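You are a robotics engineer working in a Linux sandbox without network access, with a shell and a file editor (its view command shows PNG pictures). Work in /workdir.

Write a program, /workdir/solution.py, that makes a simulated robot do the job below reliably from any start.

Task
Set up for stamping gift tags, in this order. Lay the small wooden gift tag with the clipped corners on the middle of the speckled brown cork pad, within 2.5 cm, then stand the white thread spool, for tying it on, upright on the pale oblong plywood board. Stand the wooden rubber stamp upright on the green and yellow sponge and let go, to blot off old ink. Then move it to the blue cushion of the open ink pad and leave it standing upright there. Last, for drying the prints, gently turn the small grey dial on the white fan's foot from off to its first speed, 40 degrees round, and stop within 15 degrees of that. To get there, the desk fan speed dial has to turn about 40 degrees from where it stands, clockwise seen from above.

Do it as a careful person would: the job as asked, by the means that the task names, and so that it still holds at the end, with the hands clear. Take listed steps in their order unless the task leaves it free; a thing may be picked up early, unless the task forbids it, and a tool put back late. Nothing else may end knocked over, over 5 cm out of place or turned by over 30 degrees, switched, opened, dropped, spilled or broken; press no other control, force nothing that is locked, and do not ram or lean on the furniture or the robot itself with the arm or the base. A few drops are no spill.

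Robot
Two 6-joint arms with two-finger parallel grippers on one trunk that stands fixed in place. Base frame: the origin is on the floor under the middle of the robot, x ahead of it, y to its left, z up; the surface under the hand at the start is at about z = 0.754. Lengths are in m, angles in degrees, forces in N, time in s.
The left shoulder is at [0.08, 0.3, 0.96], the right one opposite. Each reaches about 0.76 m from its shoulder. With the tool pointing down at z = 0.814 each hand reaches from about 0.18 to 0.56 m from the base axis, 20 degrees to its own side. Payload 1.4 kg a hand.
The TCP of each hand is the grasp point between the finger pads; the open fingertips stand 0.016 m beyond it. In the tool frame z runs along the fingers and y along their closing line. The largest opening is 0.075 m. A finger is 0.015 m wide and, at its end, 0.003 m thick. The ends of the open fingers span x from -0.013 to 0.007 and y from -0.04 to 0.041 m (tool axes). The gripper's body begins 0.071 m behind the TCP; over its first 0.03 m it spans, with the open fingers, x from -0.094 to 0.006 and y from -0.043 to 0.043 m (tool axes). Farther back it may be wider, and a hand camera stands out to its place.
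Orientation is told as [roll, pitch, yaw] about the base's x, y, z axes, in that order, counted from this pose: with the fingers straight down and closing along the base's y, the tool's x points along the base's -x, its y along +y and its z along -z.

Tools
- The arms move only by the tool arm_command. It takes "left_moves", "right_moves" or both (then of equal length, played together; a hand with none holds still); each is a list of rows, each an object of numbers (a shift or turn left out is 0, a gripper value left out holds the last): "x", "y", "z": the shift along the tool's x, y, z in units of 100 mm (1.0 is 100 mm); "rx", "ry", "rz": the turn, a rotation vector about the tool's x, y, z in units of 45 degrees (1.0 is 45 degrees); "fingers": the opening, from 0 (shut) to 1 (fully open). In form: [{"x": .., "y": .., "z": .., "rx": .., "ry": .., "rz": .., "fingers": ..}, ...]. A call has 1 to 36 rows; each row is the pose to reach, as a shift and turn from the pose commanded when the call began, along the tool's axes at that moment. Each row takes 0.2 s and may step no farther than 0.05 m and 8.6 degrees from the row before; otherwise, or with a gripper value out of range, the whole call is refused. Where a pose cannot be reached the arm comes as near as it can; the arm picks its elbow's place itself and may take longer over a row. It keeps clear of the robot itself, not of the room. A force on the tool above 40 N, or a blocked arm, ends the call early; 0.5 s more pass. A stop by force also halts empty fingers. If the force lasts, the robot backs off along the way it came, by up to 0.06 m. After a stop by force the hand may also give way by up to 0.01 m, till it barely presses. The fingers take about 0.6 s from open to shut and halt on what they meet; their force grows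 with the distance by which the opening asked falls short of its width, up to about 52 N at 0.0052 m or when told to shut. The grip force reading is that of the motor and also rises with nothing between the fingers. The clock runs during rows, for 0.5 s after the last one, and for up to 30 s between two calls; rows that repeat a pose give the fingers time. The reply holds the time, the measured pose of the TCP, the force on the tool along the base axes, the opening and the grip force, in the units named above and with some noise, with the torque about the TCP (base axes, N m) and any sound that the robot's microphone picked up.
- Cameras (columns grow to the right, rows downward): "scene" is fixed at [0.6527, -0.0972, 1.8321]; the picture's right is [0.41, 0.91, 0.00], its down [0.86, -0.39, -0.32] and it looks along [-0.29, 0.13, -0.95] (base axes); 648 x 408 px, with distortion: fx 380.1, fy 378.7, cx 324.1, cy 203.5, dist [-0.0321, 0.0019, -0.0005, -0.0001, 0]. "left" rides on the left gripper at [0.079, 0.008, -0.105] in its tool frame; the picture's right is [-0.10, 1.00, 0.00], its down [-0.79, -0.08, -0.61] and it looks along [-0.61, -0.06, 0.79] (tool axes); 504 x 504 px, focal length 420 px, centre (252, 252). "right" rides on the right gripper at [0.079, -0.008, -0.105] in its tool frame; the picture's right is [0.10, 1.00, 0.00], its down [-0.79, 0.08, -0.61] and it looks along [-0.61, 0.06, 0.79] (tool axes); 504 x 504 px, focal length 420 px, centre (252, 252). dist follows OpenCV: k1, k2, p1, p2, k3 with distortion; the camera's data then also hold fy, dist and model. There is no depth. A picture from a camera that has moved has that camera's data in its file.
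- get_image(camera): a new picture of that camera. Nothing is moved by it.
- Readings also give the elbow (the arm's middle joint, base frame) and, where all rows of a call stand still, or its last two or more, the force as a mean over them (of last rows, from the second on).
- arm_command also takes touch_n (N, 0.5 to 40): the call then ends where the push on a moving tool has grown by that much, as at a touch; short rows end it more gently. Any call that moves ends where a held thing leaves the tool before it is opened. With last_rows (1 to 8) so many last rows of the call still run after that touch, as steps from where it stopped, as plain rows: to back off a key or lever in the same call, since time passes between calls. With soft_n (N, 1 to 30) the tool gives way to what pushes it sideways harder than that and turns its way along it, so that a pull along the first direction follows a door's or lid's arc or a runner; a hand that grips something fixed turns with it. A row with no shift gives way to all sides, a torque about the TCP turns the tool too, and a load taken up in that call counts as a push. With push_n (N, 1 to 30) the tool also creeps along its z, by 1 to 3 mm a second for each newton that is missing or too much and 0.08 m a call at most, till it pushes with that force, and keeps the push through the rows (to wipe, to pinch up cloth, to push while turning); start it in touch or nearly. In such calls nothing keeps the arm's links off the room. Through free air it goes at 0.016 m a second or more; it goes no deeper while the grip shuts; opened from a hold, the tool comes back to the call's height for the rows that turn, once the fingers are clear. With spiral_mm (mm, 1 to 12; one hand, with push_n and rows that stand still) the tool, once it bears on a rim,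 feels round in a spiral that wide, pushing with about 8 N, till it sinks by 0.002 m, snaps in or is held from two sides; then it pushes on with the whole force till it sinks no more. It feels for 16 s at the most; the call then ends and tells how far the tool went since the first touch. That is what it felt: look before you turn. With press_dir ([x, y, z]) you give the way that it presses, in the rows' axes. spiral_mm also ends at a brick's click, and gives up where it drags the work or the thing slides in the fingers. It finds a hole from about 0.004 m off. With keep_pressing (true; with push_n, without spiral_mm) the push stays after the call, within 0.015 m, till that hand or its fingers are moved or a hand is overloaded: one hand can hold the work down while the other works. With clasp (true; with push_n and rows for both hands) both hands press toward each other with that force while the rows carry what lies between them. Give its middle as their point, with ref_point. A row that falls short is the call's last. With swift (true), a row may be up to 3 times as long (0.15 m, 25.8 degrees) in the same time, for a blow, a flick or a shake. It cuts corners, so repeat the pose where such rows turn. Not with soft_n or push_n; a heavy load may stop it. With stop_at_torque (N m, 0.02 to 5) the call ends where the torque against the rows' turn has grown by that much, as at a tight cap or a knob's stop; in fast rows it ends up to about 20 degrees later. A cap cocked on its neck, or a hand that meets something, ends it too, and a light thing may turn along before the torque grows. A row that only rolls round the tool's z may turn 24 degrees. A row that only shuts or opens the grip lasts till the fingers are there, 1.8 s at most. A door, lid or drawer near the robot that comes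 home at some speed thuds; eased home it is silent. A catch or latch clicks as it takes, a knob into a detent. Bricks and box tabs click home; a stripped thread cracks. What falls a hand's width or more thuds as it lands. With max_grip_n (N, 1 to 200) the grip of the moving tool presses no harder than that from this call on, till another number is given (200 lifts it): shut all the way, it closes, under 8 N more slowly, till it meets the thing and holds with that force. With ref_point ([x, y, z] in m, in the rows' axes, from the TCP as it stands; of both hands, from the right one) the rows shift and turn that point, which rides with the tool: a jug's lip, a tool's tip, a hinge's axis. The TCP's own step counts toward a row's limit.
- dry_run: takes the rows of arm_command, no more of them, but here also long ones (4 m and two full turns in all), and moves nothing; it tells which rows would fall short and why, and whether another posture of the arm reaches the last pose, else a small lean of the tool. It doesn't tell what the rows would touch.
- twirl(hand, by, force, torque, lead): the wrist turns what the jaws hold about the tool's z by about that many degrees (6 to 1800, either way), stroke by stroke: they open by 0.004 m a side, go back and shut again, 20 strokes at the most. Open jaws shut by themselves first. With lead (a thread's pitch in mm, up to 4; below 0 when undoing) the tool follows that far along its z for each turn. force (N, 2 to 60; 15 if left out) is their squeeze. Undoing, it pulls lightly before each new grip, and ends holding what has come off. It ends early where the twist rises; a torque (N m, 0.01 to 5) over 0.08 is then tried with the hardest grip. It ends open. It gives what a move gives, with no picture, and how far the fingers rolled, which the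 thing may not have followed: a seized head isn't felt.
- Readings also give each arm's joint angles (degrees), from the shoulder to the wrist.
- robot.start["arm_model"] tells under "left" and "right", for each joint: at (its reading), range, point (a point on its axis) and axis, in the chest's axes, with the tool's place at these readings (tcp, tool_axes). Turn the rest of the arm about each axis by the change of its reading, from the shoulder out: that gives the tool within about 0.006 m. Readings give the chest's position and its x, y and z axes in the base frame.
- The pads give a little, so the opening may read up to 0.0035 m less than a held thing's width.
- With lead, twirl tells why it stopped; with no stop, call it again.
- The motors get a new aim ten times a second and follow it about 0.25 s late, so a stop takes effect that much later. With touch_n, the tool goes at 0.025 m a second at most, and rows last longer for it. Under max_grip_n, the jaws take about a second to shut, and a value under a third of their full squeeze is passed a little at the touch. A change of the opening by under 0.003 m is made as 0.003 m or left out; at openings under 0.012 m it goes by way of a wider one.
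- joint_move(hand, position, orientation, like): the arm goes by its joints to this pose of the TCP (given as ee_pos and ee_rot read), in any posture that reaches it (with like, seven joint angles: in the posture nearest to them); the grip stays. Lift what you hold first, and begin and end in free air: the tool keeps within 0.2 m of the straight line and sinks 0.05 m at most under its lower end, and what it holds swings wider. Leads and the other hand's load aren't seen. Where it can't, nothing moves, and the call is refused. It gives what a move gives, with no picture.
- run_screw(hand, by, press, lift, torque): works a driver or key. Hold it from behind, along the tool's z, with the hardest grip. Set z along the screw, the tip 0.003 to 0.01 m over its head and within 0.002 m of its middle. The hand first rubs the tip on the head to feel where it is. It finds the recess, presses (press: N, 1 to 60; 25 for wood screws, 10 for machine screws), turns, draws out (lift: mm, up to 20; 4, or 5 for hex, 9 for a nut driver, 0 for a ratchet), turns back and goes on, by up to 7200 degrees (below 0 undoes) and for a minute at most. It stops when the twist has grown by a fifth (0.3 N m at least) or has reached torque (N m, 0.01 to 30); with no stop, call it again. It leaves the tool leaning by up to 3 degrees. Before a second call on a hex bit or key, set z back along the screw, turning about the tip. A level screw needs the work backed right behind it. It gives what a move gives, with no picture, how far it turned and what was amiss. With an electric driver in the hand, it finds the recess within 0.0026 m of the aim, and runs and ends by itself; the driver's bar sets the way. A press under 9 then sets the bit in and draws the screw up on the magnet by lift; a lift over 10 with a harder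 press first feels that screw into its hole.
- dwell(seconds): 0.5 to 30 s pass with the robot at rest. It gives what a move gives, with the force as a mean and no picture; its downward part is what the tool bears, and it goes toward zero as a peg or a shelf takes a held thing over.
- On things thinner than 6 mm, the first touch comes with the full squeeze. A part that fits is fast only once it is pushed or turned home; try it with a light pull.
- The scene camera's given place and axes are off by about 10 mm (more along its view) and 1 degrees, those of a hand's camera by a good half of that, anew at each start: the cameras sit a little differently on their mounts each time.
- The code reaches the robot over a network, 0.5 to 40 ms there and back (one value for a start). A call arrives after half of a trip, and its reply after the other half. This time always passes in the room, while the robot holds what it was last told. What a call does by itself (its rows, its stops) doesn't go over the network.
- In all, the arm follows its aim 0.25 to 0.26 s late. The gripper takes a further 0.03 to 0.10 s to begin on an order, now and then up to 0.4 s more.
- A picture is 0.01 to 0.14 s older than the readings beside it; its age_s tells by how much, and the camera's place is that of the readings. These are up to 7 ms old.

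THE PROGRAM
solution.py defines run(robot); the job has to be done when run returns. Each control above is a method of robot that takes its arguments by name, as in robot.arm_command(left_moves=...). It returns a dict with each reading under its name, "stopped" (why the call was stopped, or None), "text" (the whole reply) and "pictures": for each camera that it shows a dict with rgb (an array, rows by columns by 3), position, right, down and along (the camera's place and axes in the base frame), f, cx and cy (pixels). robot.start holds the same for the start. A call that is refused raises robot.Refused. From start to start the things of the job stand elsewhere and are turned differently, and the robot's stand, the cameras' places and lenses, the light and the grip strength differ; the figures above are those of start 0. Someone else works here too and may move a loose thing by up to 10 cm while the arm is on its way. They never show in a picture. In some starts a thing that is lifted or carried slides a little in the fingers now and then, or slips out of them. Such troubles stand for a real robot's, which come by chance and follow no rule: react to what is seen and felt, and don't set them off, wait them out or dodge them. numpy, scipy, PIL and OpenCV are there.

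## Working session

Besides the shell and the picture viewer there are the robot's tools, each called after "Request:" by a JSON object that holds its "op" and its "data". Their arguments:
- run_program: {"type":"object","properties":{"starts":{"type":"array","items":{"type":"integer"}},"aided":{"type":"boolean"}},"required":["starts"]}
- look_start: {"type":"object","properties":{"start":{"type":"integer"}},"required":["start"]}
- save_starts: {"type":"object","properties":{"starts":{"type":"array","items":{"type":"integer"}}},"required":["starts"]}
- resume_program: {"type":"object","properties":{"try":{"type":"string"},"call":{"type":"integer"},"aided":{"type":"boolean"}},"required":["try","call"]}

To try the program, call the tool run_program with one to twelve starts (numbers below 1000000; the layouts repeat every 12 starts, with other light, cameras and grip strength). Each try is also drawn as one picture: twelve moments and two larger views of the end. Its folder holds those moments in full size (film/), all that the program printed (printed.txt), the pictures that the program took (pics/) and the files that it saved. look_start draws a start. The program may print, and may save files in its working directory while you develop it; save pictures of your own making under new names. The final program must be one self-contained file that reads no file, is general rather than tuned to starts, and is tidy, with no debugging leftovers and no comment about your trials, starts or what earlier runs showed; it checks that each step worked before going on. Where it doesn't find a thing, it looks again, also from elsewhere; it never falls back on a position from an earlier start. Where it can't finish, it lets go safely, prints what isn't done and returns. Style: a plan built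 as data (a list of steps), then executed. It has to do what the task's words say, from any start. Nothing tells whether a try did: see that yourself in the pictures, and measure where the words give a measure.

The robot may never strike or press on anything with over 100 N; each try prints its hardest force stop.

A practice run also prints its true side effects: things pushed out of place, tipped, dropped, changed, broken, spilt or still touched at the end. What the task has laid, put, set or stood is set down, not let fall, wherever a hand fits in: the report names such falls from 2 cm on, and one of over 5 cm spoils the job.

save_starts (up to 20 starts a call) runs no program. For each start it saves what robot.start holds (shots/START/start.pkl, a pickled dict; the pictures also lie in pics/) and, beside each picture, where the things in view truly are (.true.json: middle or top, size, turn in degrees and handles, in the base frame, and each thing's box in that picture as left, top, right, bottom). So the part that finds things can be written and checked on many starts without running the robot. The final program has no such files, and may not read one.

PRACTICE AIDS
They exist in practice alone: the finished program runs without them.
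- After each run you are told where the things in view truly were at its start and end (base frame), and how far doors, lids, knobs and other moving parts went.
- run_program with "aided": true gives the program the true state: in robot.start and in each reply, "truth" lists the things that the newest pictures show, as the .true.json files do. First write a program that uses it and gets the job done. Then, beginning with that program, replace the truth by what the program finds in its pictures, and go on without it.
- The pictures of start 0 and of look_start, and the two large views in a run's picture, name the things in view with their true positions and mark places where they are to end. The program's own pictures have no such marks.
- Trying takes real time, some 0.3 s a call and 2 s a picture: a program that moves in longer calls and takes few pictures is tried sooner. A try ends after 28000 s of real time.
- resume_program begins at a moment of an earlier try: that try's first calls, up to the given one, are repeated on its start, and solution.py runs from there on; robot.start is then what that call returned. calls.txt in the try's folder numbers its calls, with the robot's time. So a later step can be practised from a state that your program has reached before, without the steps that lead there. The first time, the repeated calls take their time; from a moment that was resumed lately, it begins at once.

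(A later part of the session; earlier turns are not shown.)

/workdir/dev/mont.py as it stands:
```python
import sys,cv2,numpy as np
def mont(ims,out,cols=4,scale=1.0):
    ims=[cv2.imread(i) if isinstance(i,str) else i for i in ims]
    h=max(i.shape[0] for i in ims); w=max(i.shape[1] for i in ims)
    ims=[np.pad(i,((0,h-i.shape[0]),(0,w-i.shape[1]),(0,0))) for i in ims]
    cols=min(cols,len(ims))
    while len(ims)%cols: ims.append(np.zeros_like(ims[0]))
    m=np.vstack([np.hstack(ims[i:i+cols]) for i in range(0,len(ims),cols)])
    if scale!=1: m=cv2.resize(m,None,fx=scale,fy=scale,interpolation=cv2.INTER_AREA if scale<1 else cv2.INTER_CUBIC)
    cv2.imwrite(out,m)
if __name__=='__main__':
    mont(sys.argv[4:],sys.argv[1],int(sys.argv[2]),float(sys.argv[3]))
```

Request:
{"op": "run_program", "data": {"starts": [2], "aided": true}}

```text
start 2: the program ran to its end; ended at 74 s after 47 calls; force stops 0; side effects: none; picture: runs/014_start2/film.png
truly, at the start (base frame, m): plywood gift tag middle [0.454, 0.093, 0.762], turned -90.0 degrees; cork pad middle [0.413, 0.2, 0.769], turned 67.0 degrees; thread spool middle [0.264, 0.178, 0.781], turned 34.0 degrees; plywood base board middle [0.584, 0.312, 0.764], turned -16.0 degrees; rubber stamp middle [0.409, -0.193, 0.799], turned 100.0 degrees; sponge middle [0.276, 0.05, 0.776]; ink top [0.625, 0.116, 0.774], turned -3.0 degrees; desk fan speed dial middle [0.665, -0.18, 0.807], turned to 0.0 degrees (shut 0.0, open 120.0); ice-cream stick middle [0.519, 0.455, 0.806], turned -65.0 degrees; rough wood block middle [0.512, 0.478, 0.782], turned -77.0 degrees; hot glue gun middle [0.515, -0.054, 0.81], turned 142.0 degrees; glue gun trigger middle [0.521, -0.058, 0.799], slid to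 -0.0 (shut 0.0, open 0.012); ink pad middle [0.627, 0.152, 0.768], turned -3.0 degrees; desk fan vanes middle [0.693, -0.18, 1.025], turned to 0.0 degrees (shut 0.0, open 180.0); desk fan middle [0.735, -0.18, 0.959], turned -90.0 degrees; marker pen middle [0.745, 0.29, 0.769], turned -104.0 degrees
truly, at the end (base frame, m): plywood gift tag middle [0.454, 0.093, 0.762], turned -90.0 degrees; cork pad middle [0.413, 0.2, 0.769], turned 67.0 degrees; thread spool middle [0.264, 0.178, 0.781], turned 34.0 degrees; plywood base board middle [0.584, 0.312, 0.764], turned -16.0 degrees; rubber stamp middle [0.409, -0.193, 0.799], turned 100.0 degrees; sponge middle [0.276, 0.05, 0.776]; ink top [0.625, 0.116, 0.774], turned -3.0 degrees; desk fan speed dial middle [0.665, -0.18, 0.807], turned to 0.0 degrees (shut 0.0, open 120.0); desk fan middle [0.735, -0.18, 0.959], turned -90.0 degrees; glue gun switch middle [0.535, -0.069, 0.862], slid to 0.0 (shut 0.0, open 0.008); hot glue gun middle [0.515, -0.054, 0.81], turned 142.0 degrees; glue gun trigger middle [0.521, -0.058, 0.799], slid to -0.0 (shut 0.0, open 0.012); ink pad middle [0.627, 0.152, 0.768], turned -3.0 degrees; desk fan vanes middle [0.693, -0.18, 1.025], turned to 0.0 degrees (shut 0.0, open 180.0); glue gun cord middle [0.787, 0.062, 0.776]; desk fan cord middle [0.885, -0.09, 0.772]
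truly, parts that move: desk fan speed dial turns from 0 (shut) to 120 (open) degrees: 0 at the start, 0 to 0 on the way, 0 at the end; glue gun trigger slides from 0 (shut) to 12 (open) mm: -0 at the start, -0 to -0 on the way, -0 at the end; desk fan vanes turns from 0 (shut) to 180 (open) degrees: 0 at the start, 0 to 0 on the way, 0 at the end; glue gun switch slides from 0 (shut) to 8 (open) mm: 0 at the start, 0 to 0 on the way, 0 at the end
```

```bash
cd /workdir && cat runs/014_start2/trace.txt | cut -c1-190; cd runs/014_start2; python3 /workdir/dev/mont.py /workdir/v/a.png 4 0.8 $(ls raw_* | tail -8 | sed -n '2p;4p;6p;8p') $(ls ov_* | tail -8 | sed -n '1p;3p;5p;7p')
```

```text
[3 5s] scene   sponge*:-21,14 cushion*:-17,12 board*:-16,19 pad*:-17,18 tag*:-19,14 spool*:-20,17 stamp*:-19,12
[5 5s] right (0.260,-0.162,0.951 az34 t-2)  cushion:-10,4 MISSED-foot-gone
[7 6s] right (0.275,-0.058,0.952 az47 t14)  sponge:-9,1 board:-2,5 pad:-5,5 spool:-8,5 MISSED-foot-gone
[9 6s] right (0.344,-0.073,0.949 az38 t38)  cushion:-7,-4 board:-3,2 pad:-6,3 MISSED-foot-gone
[11 6s] right (0.414,-0.250,0.951 az8 t38)  foot*:-4,-0
[14 7s] left (0.296,0.240,0.957 az-15 t-1)  cushion:-1,-5 pad:-0,1 spool:-2,4
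[16 7s] left (0.259,0.046,0.948 az-52 t14)  stamp:-7,-4
[18 8s] left (0.379,0.227,0.948 az-12 t15)  cushion:-4,-2 board:-2,1 pad:-5,2
[20 8s] left (0.421,0.267,0.948 az-5 t38)  cushion:-5,-0
[24 9s] right (0.508,-0.191,0.906 az0 t40)  foot*:-6,-3 dial*:-2,-3 a-1/0.0
[26 9s] right (0.558,-0.203,0.890 az11 t40)  foot*:-7,-3 dial*:-2,-2 a-1/0.0
[29 10s] right (0.521,-0.136,0.909 az-18 t40)  foot*:-5,-2 dial*:-2,-2 a-1/0.0
[36 11s] right (0.610,-0.184,0.829 az3 t65)  dial*:-3,-2 a-1/0.0
[37 11s] left (0.600,0.018,0.932 az-78 t58)  MISSED-foot
[] [('desk fan speed dial', [0.665, -0.18, 0.807], None), ('desk fan', [0.735, -0.18, 0.959], -90.0)]
[39 11s] at (0.634,-0.184,0.823 az3 t66) err [ 0.1 -0.1 -0.8] 0.2deg f [-3.3 -0.2  1.3] gap 0.0451
[40 11s] right (0.634,-0.184,0.821 az3 t66)  dial*:-4,-2 a-0/0.0
[41 11s] left (0.600,0.018,0.932 az-78 t58)  MISSED-foot
[] [('desk fan speed dial', [0.665, -0.18, 0.807], None), ('desk fan', [0.735, -0.18, 0.959], -90.0)]
[42 11s] at (0.643,-0.183,0.819 az3 t66) err [0.2 0.5 0.4] 0.4deg f [-4.4 -0.5  2.4] gap 0.0451
[43 11s] right (0.642,-0.182,0.818 az3 t66)  dial*:-4,-2 a0/0.0
[44 11s] left (0.600,0.018,0.932 az-78 t58)  MISSED-foot
[] [('desk fan speed dial', [0.665, -0.18, 0.807], None), ('desk fan', [0.735, -0.18, 0.959], -90.0)]
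[45 11s] at (0.652,-0.183,0.815 az3 t66) err [0.5 0.7 0.7] 0.2deg f [-6.4 -0.7  1.3] gap 0.0451
[46 12s] right (0.652,-0.182,0.816 az3 t66)  MISSED-dial
[47 12s] left (0.600,0.018,0.932 az-78 t58)  MISSED-foot
[] [('desk fan speed dial', [0.665, -0.18, 0.807], None), ('desk fan', [0.735, -0.18, 0.959], -90.0)]
```

View /workdir/v/a.png

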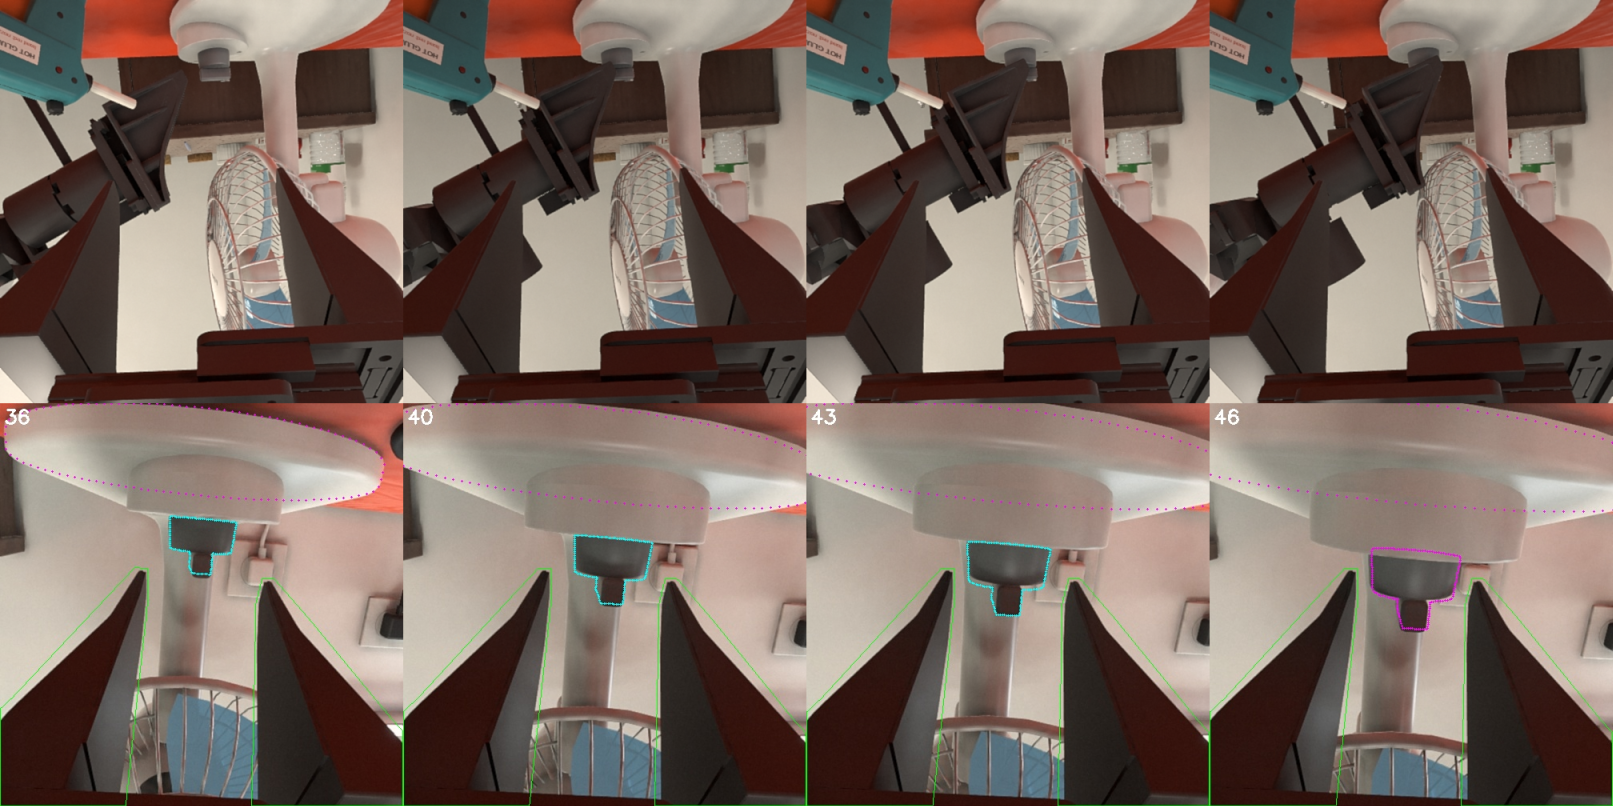

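```bash
cd /workdir && wc -l src/*.py dev/*.py && cat src/a_geometry.py src/b_kinematics.py src/c_colours.py
```

```text
   133 src/a_geometry.py
    56 src/b_kinematics.py
   146 src/c_colours.py
   316 src/d_world.py
   100 src/e_space.py
   167 src/f_arm.py
   131 src/g_eyes.py
   338 src/h_job.py
    27 dev/b2.py
    25 dev/b3.py
    24 dev/b4.py
    29 dev/b5.py
    24 dev/b6.py
    52 dev/bundle.py
    15 dev/cls.py
    24 dev/col.py
    18 dev/col2.py
    11 dev/common.py
    55 dev/core.py
    84 dev/dims.py
    19 dev/e1.py
    19 dev/e2.py
    30 dev/e3.py
    17 dev/e4.py
    17 dev/exp1.py
    93 dev/fit.py
    36 dev/lib0.py
    73 dev/logger.py
    12 dev/mont.py
    24 dev/ortho.py
    17 dev/t1.py
    17 dev/t2.py
    16 dev/t3.py
    15 dev/t4.py
    47 dev/t5.py
    17 dev/t6.py
    24 dev/x0.py
    54 dev/x1.py
    21 dev/x2.py
    11 dev/x3.py
    11 dev/z1.py
    12 dev/z2.py
  2377 total
from dataclasses import dataclass, field

import cv2
import numpy as np
from scipy import ndimage
from scipy.spatial.transform import Rotation

DEG = np.pi / 180
UP = np.array([0.0, 0.0, 1.0])


# ---------------------------------------------------------------- geometry

def frame(position=(0, 0, 0), rotation=np.eye(3)):
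    pose = np.eye(4)
    pose[:3, :3], pose[:3, 3] = rotation, position
    return pose


def turn(axes, *degrees):
    """Pose that turns about the named fixed axes, in that order."""
    return frame(rotation=Rotation.from_euler(axes, degrees, degrees=True).as_matrix().reshape(3, 3))


def twist(six):
    """Pose from a shift and a rotation vector."""
    return frame(six[:3], Rotation.from_rotvec(six[3:]).as_matrix())


def untwist(pose):
    return np.r_[pose[:3, 3], Rotation.from_matrix(pose[:3, :3]).as_rotvec()]


def apply(pose, points):
    """A point or points carried by one pose, or by each of a stack of poses."""
    shift = pose[..., :3, 3] if np.ndim(points) == 1 else pose[..., None, :3, 3]
    return points @ np.swapaxes(pose[..., :3, :3], -1, -2) + shift


def raised(pose, height):
    return frame(height * UP) @ pose


def heading(vector):
    return np.arctan2(vector[1], vector[0]) / DEG


def angle_between(poses, pose):
    """Degrees by which each of the poses is turned from another."""
    return np.arccos(np.clip(((poses[..., :3, :3] * pose[:3, :3]).sum(axis=(-1, -2)) - 1) / 2, -1, 1)) / DEG


def wrapped(angle, period=360):
    return (angle + period / 2) % period - period / 2


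def aim(position, azimuth, tilt=0.0, roll=0.0):
    """Tool pose: fingers down, then leant by `tilt` so that they point toward `azimuth`."""
    return frame(position) @ turn("zyz", roll, -tilt, azimuth) @ turn("y", 180)


inv = np.linalg.inv
norm = np.linalg.norm


# ---------------------------------------------------------------- shapes

def prism(outline, *heights):
    return np.array([[x, y, z] for x, y in outline for z in heights])


def slab(length, width, *heights, corner=0.0):
    arc = np.linspace(0, np.pi / 2, 5 if corner else 1)
    return prism([(i * (length / 2 - corner + corner * np.cos(a)), j * (width / 2 - corner + corner * np.sin(a)))
                  for i in (-1, 1) for j in (-1, 1) for a in arc], *heights)


def lathe(*profile):
    """Round body from (radius, height) pairs."""
    around = np.linspace(0, 2 * np.pi, 32, endpoint=False)
    return np.array([[r * np.cos(a), r * np.sin(a), z] for r, z in profile for a in around])


@dataclass(frozen=True)
class Stance:
    """A way in which a thing can rest."""
    period: int             # turn after which it looks the same; 0 if round
    height: float = 0.0     # of the middle of its foot over what it rests on
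    lean: float = 0.0
    spin: float = 0.0


@dataclass(eq=False)
class Thing:
    """What a thing looks like. Its frame stands in the middle of its foot, x along its length."""
    name: str
    size: tuple             # length, width, height
    colour: str
    parts: list             # convex parts that show this colour
    stances: tuple          # upright comes first
    backdrops: tuple = ()   # colours, besides the table's, that it may be seen against
    give: float = 0.0003    # how unsure its height and level are
    hold: tuple = None      # height at which the fingers take it, its width there, and their force

    def __post_init__(self):
        self.points = np.vstack(self.parts)
        self.middle = (self.points.min(axis=0) + self.points.max(axis=0)) / 2


TAG = Thing("gift tag", (.1, .06, .004), "pale",
            [prism([(.05, -.03), (.05, .03), (-.034, .03), (-.05, .014), (-.05, -.014), (-.034, -.03)], .004)],
            (Stance(360),), ("tan",), hold=(0.0, .06, 25))
CORK = Thing("cork pad", (.09, .07, .018), "tan", [slab(.09, .07, 0, .018)], (Stance(180),))
BOARD = Thing("plywood board", (.13, .09, .009), "wood", [slab(.13, .09, 0, .009)], (Stance(180),))
SPOOL = Thing("thread spool", (.028, .028, .043), "white",
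              [lathe((.0142, .001), (.0142, .004)), lathe((.0126, .004), (.0126, .04)),
               lathe((.0142, .04), (.0142, .043))],
              (Stance(0), Stance(180, .014, 90)), ("wood", "green", "blue"), hold=(.026, .028, 20))
SPONGE = Thing("sponge", (.096, .066, .035), "green", [slab(.095, .065, .027, .034, corner=.009)],
               (Stance(180),), ("wood",), 0.001)
INK = Thing("ink cushion", (.096, .058, .014), "blue", [slab(.101, .061, .014)], (Stance(180),), ("dark",), 0.002)
STAMP = Thing("rubber stamp", (.062, .032, .078), "wood",
              [slab(.061, .031, .003, .016), lathe((.008, .016), (.008, .038)),
               lathe((.008, .037), (.0135, .052), (.0155, .0575), (.016, .062), (.0147, .068), (.0125, .0715),
                     (.008, .075), (.003, .0772))],
              (Stance(180), Stance(360, .016, 90), Stance(360, .035, 110, 90)), ("green", "blue", "dark"),
              hold=(.061, .032, 30))
FOOT = Thing("fan's foot", (.22, .22, .036), "white", [lathe((.108, .001), (.108, .011))], (Stance(0),))
DIAL = Thing("speed dial", (.031, .031, .024), "grey",
             [lathe((.016, 0), (.0148, .0145)), slab(.029, .0085, .0145, .024)], (Stance(180, .035),), ("light",),
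             hold=(.013, .031, 30))
LOOSE = (SPONGE, INK, BOARD, CORK, TAG, SPOOL, STAMP)      # what others can rest on comes first
THINGS = (*LOOSE, FOOT, DIAL)


# ---------------------------------------------------------------- kinematics

class Chain:
    """One arm's kinematics; every method takes a stack of postures (radians) or poses."""

    def __init__(self, start, hand):
        model = start["arm_model"][hand]
        chest = frame(start["chest position"], np.array(start["chest axes"]).T)
        self.joints = [k for k, (low, high) in enumerate(model["range"]) if high > low]
        self.zero = np.array(model["at"])[self.joints] * DEG
        self.low, self.high = np.array(model["range"])[self.joints].T * DEG
        axes = np.array(model["axis"])[self.joints] @ chest[:3, :3].T
        self.axes = axes / norm(axes, axis=1, keepdims=True)
        self.points = apply(chest, np.array(model["point"])[self.joints])
        self.tool = chest @ frame(model["tcp"], Rotation.from_matrix(np.array(model["tool_axes"]).T).as_matrix())
        self.base = self.points[0]

    def links(self, q):
        """How each link is displaced from the model's posture."""
        q = np.atleast_2d(q)
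        turns = Rotation.from_rotvec(((q - self.zero)[..., None] * self.axes).reshape(-1, 3)).as_matrix()
        links = np.zeros((len(q), 6, 4, 4))
        links[..., :3, :3], links[..., 3, 3] = turns.reshape(-1, 6, 3, 3), 1
        links[..., :3, 3] = self.points - np.einsum("nkij,kj->nki", links[..., :3, :3], self.points)
        for k in range(1, 6):
            links[:, k] = links[:, k - 1] @ links[:, k]
        return links

    def forward(self, q):
        poses = self.links(q)[:, 5] @ self.tool
        return poses if np.ndim(q) == 2 else poses[0]

    def inverse(self, poses):
        """Elbow-up postures for the poses, and how far each stays from the joints' ends (below 0: not reached)."""
        poses = np.reshape(poses, (-1, 4, 4))
        wrist = apply(poses, apply(inv(self.tool), self.points[5:]))[:, 0] - self.base
        azimuth = np.arctan2(wrist[:, 1], wrist[:, 0])
        spin = np.arctan2(poses[:, 1, 1], poses[:, 0, 1]) - np.pi / 2 - azimuth
        q = np.tile(np.radians([0.0, 30, 90, 40, 90, 0]), (len(poses), 1))
        q[:, 0] = azimuth * np.sign(self.axes[0, 2])
        q[:, 5] = wrapped(spin, 2 * np.pi) * np.sign(self.axes[5, 2])
        for _ in range(25):
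            links = self.links(q)
            tool = links[:, 5] @ self.tool
            axes = np.einsum("nkij,kj->nki", links[..., :3, :3], self.axes)
            points = np.einsum("nkij,kj->nki", links[..., :3, :3], self.points) + links[..., :3, 3]
            miss = np.c_[poses[:, :3, 3] - tool[:, :3, 3],
                         0.2 * Rotation.from_matrix(poses[:, :3, :3] @ np.swapaxes(tool[:, :3, :3], 1, 2)).as_rotvec()]
            jacobian = np.concatenate([np.cross(axes, tool[:, None, :3, 3] - points), 0.2 * axes], axis=2)
            step = np.linalg.solve(jacobian @ np.swapaxes(jacobian, 1, 2) + 1e-5 * np.eye(6),
                                   jacobian @ miss[..., None])[..., 0]
            q = np.clip(q + step / np.maximum(1, np.abs(step).max(axis=1, keepdims=True) / 0.4), self.low, self.high)
        room = np.minimum(q - self.low, self.high - q).min(axis=1) / DEG
        return q, np.where(norm(miss, axis=1) < 3e-4, room, -1.0)


# ---------------------------------------------------------------- pictures

def colour_masks(rgb):
    """The picture, balanced on the table's orange, and a mask for each material."""
    image = cv2.GaussianBlur(rgb.astype(np.float32), (0, 0), 0.8)
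    glare = image[..., 0] > 245
    orange = (image[..., 1] < 0.5 * image[..., 0]) & (image[..., 0] > 110)
    if orange.mean() > 0.02:
        gain = np.array([220, 86, 58]) / np.median(image[orange], axis=0)
        image *= np.sqrt(gain * gain[0]).astype(np.float32)
    r, g, b = np.moveaxis(image + 1, 2, 0)
    green = (g > 1.15 * r) & (g > 1.1 * b)
    blue = (b > 1.25 * r) & (b > 1.12 * g) & (b > 80)
    dark = (np.maximum(r, np.maximum(g, b)) < 85) & ~green & ~blue
    table = ((g - 0.5 * b < 0.34 * r) | glare) & (g < 0.62 * r) & ~dark
    warm = ~table & ~dark & (g < 1.08 * r)
    wood = warm & (b < 0.86 * g)
    pale = wood & (g + b > 1.41 * r) & (r > 125)
    neutral = warm & ~wood & (b < 1.2 * r)
    grey = (neutral | dark) & (g < 0.72 * cv2.morphologyEx(g, cv2.MORPH_CLOSE, np.ones((1, 121), np.uint8)))
    return image, {"table": table, "dark": dark, "wood": wood, "pale": pale, "tan": wood & ~pale, "green": green,
                   "blue": blue, "white": neutral & (r > 100), "grey": grey, "light": ~grey & ~dark}


@dataclass(eq=False)
class View:
    """One picture, with the readings that it was taken at."""
    camera: str
    lens: dict
    posture: np.ndarray = None
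    reading: np.ndarray = None
    gap: float = 0.0
    seen: set = field(default_factory=set)

    def __post_init__(self):
        self.image, self.masks = colour_masks(self.lens["rgb"])
        self.hidden = np.zeros(self.image.shape[:2], np.uint8)
        self.focal = np.array([self.lens["f"], self.lens.get("fy", self.lens["f"])])
        self.middle = np.array([self.lens["cx"], self.lens["cy"]]) - 0.5
        self.radial = np.asarray(self.lens.get("dist", (0, 0)))[:2]

    def stretch(self, flat):
        r2 = np.minimum((flat ** 2).sum(axis=-1, keepdims=True), 2.0)
        return 1 + self.radial[0] * r2 + self.radial[1] * r2 ** 2

    def project(self, points):
        """Pixels of points that are given in the camera's frame."""
        flat = points[..., :2] / np.maximum(points[..., 2:], 0.01)
        return flat * self.stretch(flat) * self.focal + self.middle

    def on_level(self, eye, pixels, height):
        """Where the pixels' rays from the camera pose `eye` come down to a height."""
        seen = flat = (np.asarray(pixels) - self.middle) / self.focal
        for _ in range(3):
            flat = seen / self.stretch(flat)
        rays = np.concatenate([flat, np.ones_like(flat[..., :1])], axis=-1) @ eye[:3, :3].T
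        return eye[:3, 3] + rays * (height - eye[2, 3]) / np.minimum(rays[..., 2:], -1e-3)

    def paint(self, canvas, parts, scale=1.0, corner=(0, 0)):
        """Fills the outlines of convex parts that are given in the camera's frame."""
        for part in parts:
            pixels = (self.project(part) - corner + 0.5) * scale - 0.5
            cv2.fillConvexPoly(canvas, cv2.convexHull(np.int32(np.round(16 * pixels))), 1, shift=4)
        return canvas

    def shown(self, points):
        """Share of the points, given in the camera's frame, that lie in the picture and aren't masked."""
        columns, rows = np.int32(np.clip(self.project(points), -1, np.array(self.hidden.shape[::-1]))).T + 1
        clear = np.pad(self.hidden, 1, constant_values=1)[rows, columns].T == 0
        return np.mean(clear & (points[..., 2] > 0.04), axis=-1)

    def evidence(self, thing):
        """+1 where a pixel has the thing's colour, -1 where it shows a backdrop, 0 where it tells nothing."""
        backdrop = np.any([self.masks[colour] for colour in ("table", *thing.backdrops)], axis=0)
        return np.where(self.hidden, 0, np.where(self.masks[thing.colour], 1, -1 * backdrop)).astype(np.float32)


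def sample(image, pixels):
    return cv2.remap(image, pixels.astype(np.float32), None, cv2.INTER_LINEAR)


def match(view, evidence, thing, placed, reach):
    """Slides the thing's outline (`placed`: its pose in the camera's frame) up to `reach` pixels each way.

    Gives the best score (1 at most) and the pixel that the thing's middle then lies on."""
    parts = [apply(placed, part) for part in thing.parts]
    pixels = view.project(np.vstack(parts))
    extent = np.ptp(pixels, axis=0) + 1
    scale = min(1.0, 40 / np.sqrt(extent.prod()))
    corner, span = pixels.min(axis=0) - 5 / scale, np.int32(extent * scale) + 11
    inside = view.paint(np.zeros(span[::-1], np.uint8), parts, scale, corner)
    ring = cv2.dilate(inside, np.ones((9, 9), np.uint8)) - cv2.dilate(inside, np.ones((3, 3), np.uint8))
    weights = np.float32(inside / inside.sum() - ring / ring.sum()) / 2
    steps = int(reach * scale) + 1
    patch = cv2.warpAffine(evidence, np.c_[np.eye(2) * scale, (0.5 - corner) * scale - 0.5 + steps],
                           tuple(span + 2 * steps))
    told = cv2.matchTemplate(np.abs(patch), np.abs(weights), cv2.TM_CCORR)
    scores = cv2.matchTemplate(patch, weights, cv2.TM_CCORR) / np.maximum(told, 0.3 + 0.6 * told)
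    _, score, _, where = cv2.minMaxLoc(scores)
    return score, view.project(apply(placed, thing.middle)) + (np.array(where) - steps) / scale


def outline(view, thing, placed):
    """Points along the thing's outline: where they lie on the thing, their pixels and outward normals."""
    hulls = [(part, view.project(apply(placed, part))) for part in thing.parts]
    orders = [cv2.convexHull(np.float32(pixels), returnPoints=False)[:, 0] for _, pixels in hulls]
    found = []
    for (part, pixels), order in zip(hulls, orders):
        loop = np.r_[order, order[0]]
        sides = np.diff(pixels[loop], axis=0)
        run = np.r_[0, np.cumsum(norm(sides, axis=1))]
        stops = np.arange(1, run[-1], max(2.5, run[-1] / 110))
        side = np.searchsorted(run, stops) - 1
        points = np.column_stack([np.interp(stops, run, part[loop, k]) for k in range(3)])
        at = view.project(apply(placed, points))
        normals = sides[side][:, ::-1] * [1, -1] / norm(sides[side], axis=1, keepdims=True)
        others = [np.float32(p[o]) for (_, p), o in zip(hulls, orders) if p is not pixels]
        free = [all(cv2.pointPolygonTest(other, tuple(spot), False) < 0 for other in others)
                for spot in at + 2.5 * normals]
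        found.append(np.c_[points, at, normals][np.array(free, bool)])
    found = np.vstack(found)
    return found[:, :3], found[:, 3:5], found[:, 5:]


def edges(view, evidence, thing, placed, reach):
    """Seeks the thing's real edge within `reach` pixels of its expected outline.

    Gives points on the thing, the edge's pixels, its normals, and how many points could have been told."""
    points, pixels, normals = outline(view, thing, placed)
    steps = np.arange(-reach - 4, reach + 4.1, 0.5)
    lines = pixels[:, None] + steps[:, None] * normals[:, None]
    strips = np.lib.stride_tricks.sliding_window_view(sample(evidence, lines), 17, axis=1)
    inner, outer = strips[..., :7].mean(axis=2), strips[..., 10:].mean(axis=2)
    jump = inner - outer + 0.3 * (strips[..., 6] - strips[..., 10])
    best = np.argmax(jump - 0.4 * np.abs(steps[8:-8]) / reach, axis=1)
    rows = np.arange(len(best))
    colours = np.lib.stride_tricks.sliding_window_view(sample(view.image, lines), 17, axis=1)[rows, best, :, 3:-3]
    contrast = colours[..., 0] - colours[..., -1]
    share = np.einsum("ncs,nc->ns", colours - colours[..., -1:], contrast) / (1 + (contrast ** 2).sum(axis=1))[:, None]
    shift = steps[best + 3] + 0.5 * (np.clip(share, 0, 1).sum(axis=1) - 0.5)
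    good = (inner[rows, best] > 0.45) & (outer[rows, best] < -0.3)
    here = strips[:, strips.shape[1] // 2]
    telling = good | ((np.abs(here[:, :4]).mean(axis=1) > 0.7) & (np.abs(here[:, -4:]).mean(axis=1) > 0.7))
    return points[good], (pixels + shift[:, None] * normals)[good], normals[good], telling.sum(), len(points)
```

```bash
cd /workdir && cat src/d_world.py
```

```text
# ---------------------------------------------------------------- what is believed

HANDS = ("left", "right")
TABLE = 0.76
FINGERTIP = np.array([0.004, 0.0012, 0.016])    # the corner that the camera sees, from the pad's face
FINGER = [np.array([[x, y, z] for z, xs, thick in layers for x in xs for y in (0, thick)]) for layers in (
    ((.016, (-.008, .004), .003), (-.01, (-.028, .007), .009)),
    ((-.01, (-.028, .007), .009), (-.045, (-.056, .007), .02)),
    ((-.045, (-.056, .007), .02), (-.066, (-.098, .007), .029)))]


def finger_parts(gap):
    return [(part + [0, gap / 2, 0]) * [1, side, 1] for side in (-1, 1) for part in FINGER]


class Belief:
    """Mean and covariance of named groups of unknowns (an iterated Kalman filter)."""

    def __init__(self):
        self.slots, self.mean, self.cov = {}, np.zeros(0), np.zeros((0, 0))

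    def reset(self, name, mean, sigma):
        if name not in self.slots:
            self.slots[name] = np.arange(len(mean)) + len(self.mean)
            self.mean, self.cov = np.r_[self.mean, mean], np.pad(self.cov, (0, len(mean)))
        slot = self.slots[name]
        self.cov[slot], self.cov[:, slot] = 0, 0
        self.mean[slot], self.cov[slot, slot] = mean, np.square(sigma)

    def loosen(self, name, sigma):
        self.cov[self.slots[name], self.slots[name]] += np.square(sigma)

    def __getitem__(self, name):
        return self.mean[self.slots[name]]

    def doubt(self, name):
        return np.sqrt(self.cov[self.slots[name], self.slots[name]].sum())

    def copy(self):
        twin = Belief()
        twin.slots, twin.mean, twin.cov = dict(self.slots), self.mean.copy(), self.cov.copy()
        return twin

    def updated(self, names, misfit, sigma, guess=None):
        """The belief after a measurement, and how much of a surprise that was (chi squared)."""
        slot = np.concatenate([self.slots[name] for name in names])
        prior, spread = self.mean[slot], self.cov[np.ix_(slot, slot)]
        stiffness, after = inv(spread), self.copy()
        if guess is not None:
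            after.mean[slot] = guess.mean[slot]
        for _ in range(4):
            error = misfit(after) / sigma
            jacobian = np.empty((len(error), len(slot)))
            for column, index in enumerate(slot):
                after.mean[index] += 1e-6
                jacobian[:, column] = (misfit(after) / sigma - error) / 1e-6
                after.mean[index] -= 1e-6
            usual = max(3 * np.median(np.abs(error)), 1e-3)
            weighted = jacobian.T / (1 + (error / usual) ** 2 * (len(error) > 8))
            posterior = inv(stiffness + weighted @ jacobian)
            after.mean[slot] += posterior @ (stiffness @ (prior - after.mean[slot]) - weighted @ error)
        change, gain = after.mean[slot] - prior, self.cov[:, slot] @ stiffness
        after.mean = self.mean + gain @ change
        after.cov = self.cov + gain @ (posterior - spread) @ gain.T
        after.cov = (after.cov + after.cov.T) / 2
        return after, change @ stiffness @ change


def resting(state):
    """Pose from x, y, height over the table, yaw, two leans and the spin about the thing's own axis."""
    lean = Rotation.from_euler("ZYX", state[3:6]).as_matrix()
    cos, sin = np.cos(state[6]), np.sin(state[6])
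    return frame(state[:3], lean @ [[cos, -sin, 0], [sin, cos, 0], [0, 0, 1]])


def lens_pose(picture):
    axes = np.column_stack([picture["right"], picture["down"], picture["along"]])
    return frame(picture["position"], Rotation.from_matrix(axes).as_matrix())


def read_pose(reply, hand):
    return frame(reply[hand + "_ee_pos"]) @ turn("xyz", *reply[hand + "_ee_rot"]) @ turn("y", 180)


class World:
    """Where things are, and how the arms and cameras differ from their readings; every look refines both."""

    def __init__(self, start):
        self.chains = {hand: Chain(start, hand) for hand in HANDS}
        self.mounts = {hand: inv(read_pose(start, hand)) @ lens_pose(start["pictures"][hand]) for hand in HANDS}
        self.mounts["scene"] = lens_pose(start["pictures"]["scene"])
        self.known, self.phantoms, self.tips = set(), [], {hand: [] for hand in HANDS}
        self.belief = Belief()
        for thing in THINGS:
            self.belief.reset(thing, np.zeros(7), np.ones(7))
        self.belief.reset("blur", [0.0], [1.0])
        self.belief.reset("play", np.zeros(6), np.ones(6))
        self.belief.reset("table", [TABLE], [0.003])
        self.belief.reset("scene", np.zeros(6), np.r_[0.012, 0.012, 0.025, [1.2 * DEG] * 3])
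        for hand in HANDS:
            self.belief.reset(hand, np.zeros(6), np.r_[0.005, 0.005, 0.012, [0.7 * DEG] * 3])
            self.belief.reset(hand + " joints", np.zeros(6), np.array([0.4, 0.7, 0.9, 2.5, 2, 2]) * DEG)
            self.align(View(hand, start["pictures"][hand], None, read_pose(start, hand), start[hand + "_finger_gap"]))

    @property
    def table(self):
        return self.belief["table"][0]

    def tool(self, hand, posture, reading, belief=None):
        """The tool's true pose at a reading."""
        read, true = self.chains[hand].forward(np.array([posture, posture + (belief or self.belief)[hand + " joints"]]))
        return true @ inv(read) @ reading

    def eye(self, view, belief=None):
        belief = belief or self.belief
        mount = self.mounts[view.camera] @ twist(belief[view.camera])
        if view.camera == "scene":
            return mount
        return self.tool(view.camera, view.posture, view.reading, belief) @ twist(belief["play"]) @ mount

    def pose(self, thing, belief=None):
        belief = belief or self.belief
        return raised(resting(belief[thing]), belief["table"][0])

    def place(self, thing):
        return apply(self.pose(thing), thing.middle)

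    def expect(self, thing, pose):
        """Notes that a thing has been set down at about this pose."""
        axes = Rotation.from_matrix(pose[:3, :3])
        lying = pose[2, 2] < 0.8
        yaw, lean, spin = axes.as_euler("ZXZ") if lying else (heading(pose[:, 0]) * DEG, 0, 0)
        self.belief.reset(thing, [*pose[:3, 3] - self.table * UP, yaw, 0, lean, spin],
                          [0.01, 0.01, 0.001, 10 * DEG if thing.stances[int(lying)].period else 1e-3, 0.02, 0.02, 1e-3])
        self.known.add(thing)

    def placed(self, view, thing, belief=None):
        """The thing's pose in the camera's frame."""
        return inv(self.eye(view, belief)) @ self.pose(thing, belief)

    def support(self, thing, spot, margin=0.003):
        """The known thing that `thing` would rest on at a spot, or None for the table."""
        for other in (SPONGE, CORK, INK, BOARD):
            if thing in (TAG, SPOOL, STAMP) and other in self.known:
                if np.all(np.abs(apply(inv(self.pose(other)), spot)[:2]) < np.array(other.size[:2]) / 2 + margin):
                    return other
        return None

    def level(self, support):
        """Height of a support's top over the table."""
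        return 0.0 if support is None else self.belief[support][2] + support.size[2]

    def cores(self, view, evidence, thing, near, within):
        """Pixels in the thick of patches of the thing's colour that are about as broad as it would look there."""
        eye, height = self.eye(view), self.table + thing.stances[0].height + thing.middle[2]
        depth = cv2.distanceTransform(np.uint8(cv2.blur(evidence, (3, 3)) > 0.1), cv2.DIST_L2, 3)
        rows, columns = np.nonzero(depth)
        far = norm(view.on_level(eye, np.c_[columns, rows], height)[:, :2] - near[:2], axis=1) > within
        depth[rows[far], columns[far]] = 0
        for _ in range(60):
            _, radius, _, pixel = cv2.minMaxLoc(depth)
            if radius < 1.9:
                return
            expected = view.project(apply(inv(eye), thing.points - thing.middle + view.on_level(eye, pixel, height)))
            breadth, length = sorted(cv2.minAreaRect(np.float32(expected))[1])
            cv2.circle(depth, pixel, int(max(1.3 * radius, 0.3 * length)), 0, -1)
            if 0.15 * breadth < radius < 0.9 * breadth and length < 600:
                yield np.array(pixel), length

    def oddness(self, thing, stance, state):
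        """What speaks against a find: it lies on its side, is far out, or is where a close look showed none."""
        far = min(norm((state[:3] - chain.base)[:2]) for chain in self.chains.values())
        return (0.08 * bool(stance.lean) + 2 * max(0, far - 0.64)
                + 0.25 * sum(other is thing and norm(spot[:2] - state[:2]) < 0.04 for other, spot in self.phantoms))

    def candidates(self, view, thing, near, within):
        """States in which the picture may show the thing, best first, as (score, stance, state)."""
        eye, evidence = self.eye(view), view.evidence(thing)

        def attempt(stance, yaw, level, pixel, reach):
            state = np.array([0, 0, level + stance.height, yaw * DEG, 0, stance.lean * DEG, stance.spin * DEG])
            offset = apply(resting(state), thing.middle) + self.table * UP
            state[:2] = (view.on_level(eye, pixel, offset[2]) - offset)[:2]
            score, pixel = match(view, evidence, thing, inv(eye) @ raised(resting(state), self.table), reach)
            state[:2] = (view.on_level(eye, pixel, offset[2]) - offset)[:2]
            return score, yaw, pixel, state

        found = []
        for core, length in self.cores(view, evidence, thing, near, within):
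            under = [view.on_level(eye, core, self.table + rise) for rise in (0.01, 0.04, 0.08)]
            for support in {None, *(self.support(thing, spot, 0.02) for spot in under)}:
                for stance in thing.stances:
                    yaw, pixel = 0, core
                    for turns, reach in ((range(0, 360, 20), 0.5), (range(-20, 21, 10), 0.2), ((-5, 0, 5), 0.1)):
                        score, yaw, pixel, state = max(
                            (attempt(stance, yaw + by, self.level(support), pixel, reach * length)
                             for by in turns if abs(by) < max(stance.period, 1)), key=lambda tried: tried[0])
                    if score > 0.55 and self.support(thing, apply(resting(state), thing.middle)) is support and not any(
                            norm(state[:3] - other[:3]) < 0.005 and stance == how for _, how, other in found):
                        found.append((score - self.oddness(thing, stance, state), stance, state))
        return sorted(found, key=lambda tried: -tried[0])

    def measure(self, view, thing, before, pixel=None):
        """Fits the thing's outline, from a belief and, if given, the pixel of its middle. Gives (quality, belief)."""
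        evidence = view.evidence(thing)
        unknowns = [view.camera, "table", "blur", thing] + [view.camera + " joints", "play"] * (view.camera in HANDS)
        per_mm = 0.001 * view.focal[0] / norm(self.placed(view, thing, before)[:3, 3])
        before.reset("blur", [0.0], [0.3 + 0.1 * per_mm])
        before.loosen(thing, [0.0005, 0.0005, 0.0002, 0.3 * DEG * bool(thing.stances[0].period), 0, 0, 0])
        after = before

        def seen(belief, points):
            return view.project(apply(self.placed(view, thing, belief), points))

        if pixel is not None:
            after, _ = before.updated(unknowns, lambda belief: seen(belief, thing.middle) - pixel, 1 + per_mm)
        for reach in (round(2 + 3 * per_mm), round(2 + per_mm), 2):
            points, pixels, normals, telling, total = edges(view, evidence, thing, self.placed(view, thing, after), reach)
            if len(points) < max(8, 0.35 * total):
                return 0.0, before

            def misfit(belief):
                return ((seen(belief, points) - pixels) * normals).sum(axis=1) + belief["blur"]

            sigma = (0.4 + 0.15 * per_mm) * np.sqrt(max(1, len(points) / 14))
            after, surprise = before.updated(unknowns, misfit, sigma, after)
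        inliers = (np.abs(misfit(after)) < 0.7 + 0.5 * per_mm).sum()
        return inliers / max(telling, 0.55 * total) - max(0, surprise - 12) / 50, after

    def confirm(self, view, thing, shown):
        """Says whether the picture shows a known thing where it was, and learns from it if so."""
        if thing not in self.known or view.shown(apply(self.placed(view, thing), thing.points)) < shown:
            return False
        reach = 0.06 + 1.5 * self.belief.doubt(view.camera + " joints") if view.camera in HANDS else 0.02
        score, pixel = match(view, view.evidence(thing), thing, self.placed(view, thing), reach * view.focal[0])
        quality, after = self.measure(view, thing, self.belief.copy(), pixel) if score > 0.5 else (0.0, None)
        if quality > 0.7:
            self.belief = after
            view.seen.add(thing)
        return quality > 0.7

    def seek(self, view, thing, near, within):
        """Says whether the picture shows the thing within some distance of a spot, and puts it there if so."""
        best, chosen = 1.15, None
        for score, stance, state in self.candidates(view, thing, near, within)[:6]:
            give = thing.give if state[2] - stance.height < 0.002 else 0.002
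            lean = give / thing.size[0]
            before = self.belief.copy()
            before.reset(thing, state, [0.05, 0.05, give, 1.0 if stance.period else 1e-3,
                                        lean, lean + 0.05 * bool(stance.lean), 1e-3])
            quality, after = self.measure(view, thing, before)
            if quality > 0.6 and score + quality > best:
                best, chosen = score + quality, after
        if chosen is not None:
            self.belief = chosen
            self.known.add(thing)
            view.seen.add(thing)
        return chosen is not None

    def forget(self, thing):
        """Notes that a thing is not where it was taken to be."""
        self.known.discard(thing)
        self.phantoms = [*self.phantoms[-3:], (thing, self.place(thing))]

    def vacant(self, view, thing):
        """Whether the picture shows that a known thing is no longer where it was."""
        inside = view.paint(np.zeros_like(view.hidden), [apply(self.placed(view, thing), part) for part in thing.parts])
        evidence = view.evidence(thing)[inside > 0]
        return evidence.sum() < -0.2 * len(evidence)

    def in_camera(self, hand, points, belief=None):
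        """Points of the tool's frame in the frame of its camera."""
        return apply(inv(self.mounts[hand] @ twist((belief or self.belief)[hand])), points)

    def align(self, view):
        """Learns how a camera sits on its hand from the open fingertips, once two pictures agree on one."""
        for side in (-1, 1):
            corner = (FINGERTIP + [0, view.gap / 2, 0]) * [1, side, 1]
            tip, earlier = fingertip(view, view.project(self.in_camera(view.camera, corner))), self.tips[view.camera]
            if tip is None:
                continue
            if any(norm(tip - pixel) < 2 and norm(view.reading - reading) > 0.1 for pixel, reading in earlier):
                after, surprise = self.belief.updated(
                    [view.camera], lambda belief: view.project(self.in_camera(view.camera, corner, belief)) - tip, 1.0)
                self.belief = after if surprise < 30 else self.belief
            earlier.append((tip, view.reading))

    def admit(self, view, load=()):
        """Takes in a hand's new picture: allows for the arm's play, and masks the fingers and their load."""
        self.belief.reset("play", np.zeros(6), np.r_[[0.0007] * 3, [0.2 * DEG] * 3])
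        self.belief.loosen(view.camera + " joints", np.array([0.01, 0.06, 0.06, 0.08, 0.08, 0.08]) * DEG)
        if view.gap > 0.074:
            self.align(view)
        view.paint(view.hidden, [self.in_camera(view.camera, part) for part in finger_parts(view.gap)])
        view.hidden = cv2.dilate(view.hidden, np.ones((7, 7), np.uint8))
        covered = view.paint(np.zeros_like(view.hidden), [self.in_camera(view.camera, part) for part in load])
        view.hidden |= cv2.dilate(covered, np.ones((31, 31), np.uint8))


def fingertip(view, expected):
    """Pixel of a fingertip that stands clear against the table near where it is expected, or None."""
    column, row = np.int32(expected) - 45
    window = np.s_[row:row + 110, column:column + 90]
    count, labels = cv2.connectedComponents(np.uint8(view.image[window][..., 0] < 125))
    label = np.bincount(labels[-1], minlength=2)[1:].argmax() + 1
    finger = labels == label
    top = np.argmax(finger.sum(axis=1) >= 3)
    widths = finger.sum(axis=1)
    if count < 2 or not 5 < top < 85 or not 4 <= widths[top + 3] <= 16 or not 13 <= widths[top + 20] <= 36:
        return None
    middle = np.nonzero(finger[top + 1:top + 4])[1].mean()
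    red = view.image[window][top - 4:top + 4, max(0, round(middle) - 1):round(middle) + 2, 0].mean(axis=1)
    edge = top - 4.5 + np.clip((red - red[-1]) / (red[0] - red[-1] + 1e-6), 0, 1).sum()
    return np.array([column + middle, row + edge])
```

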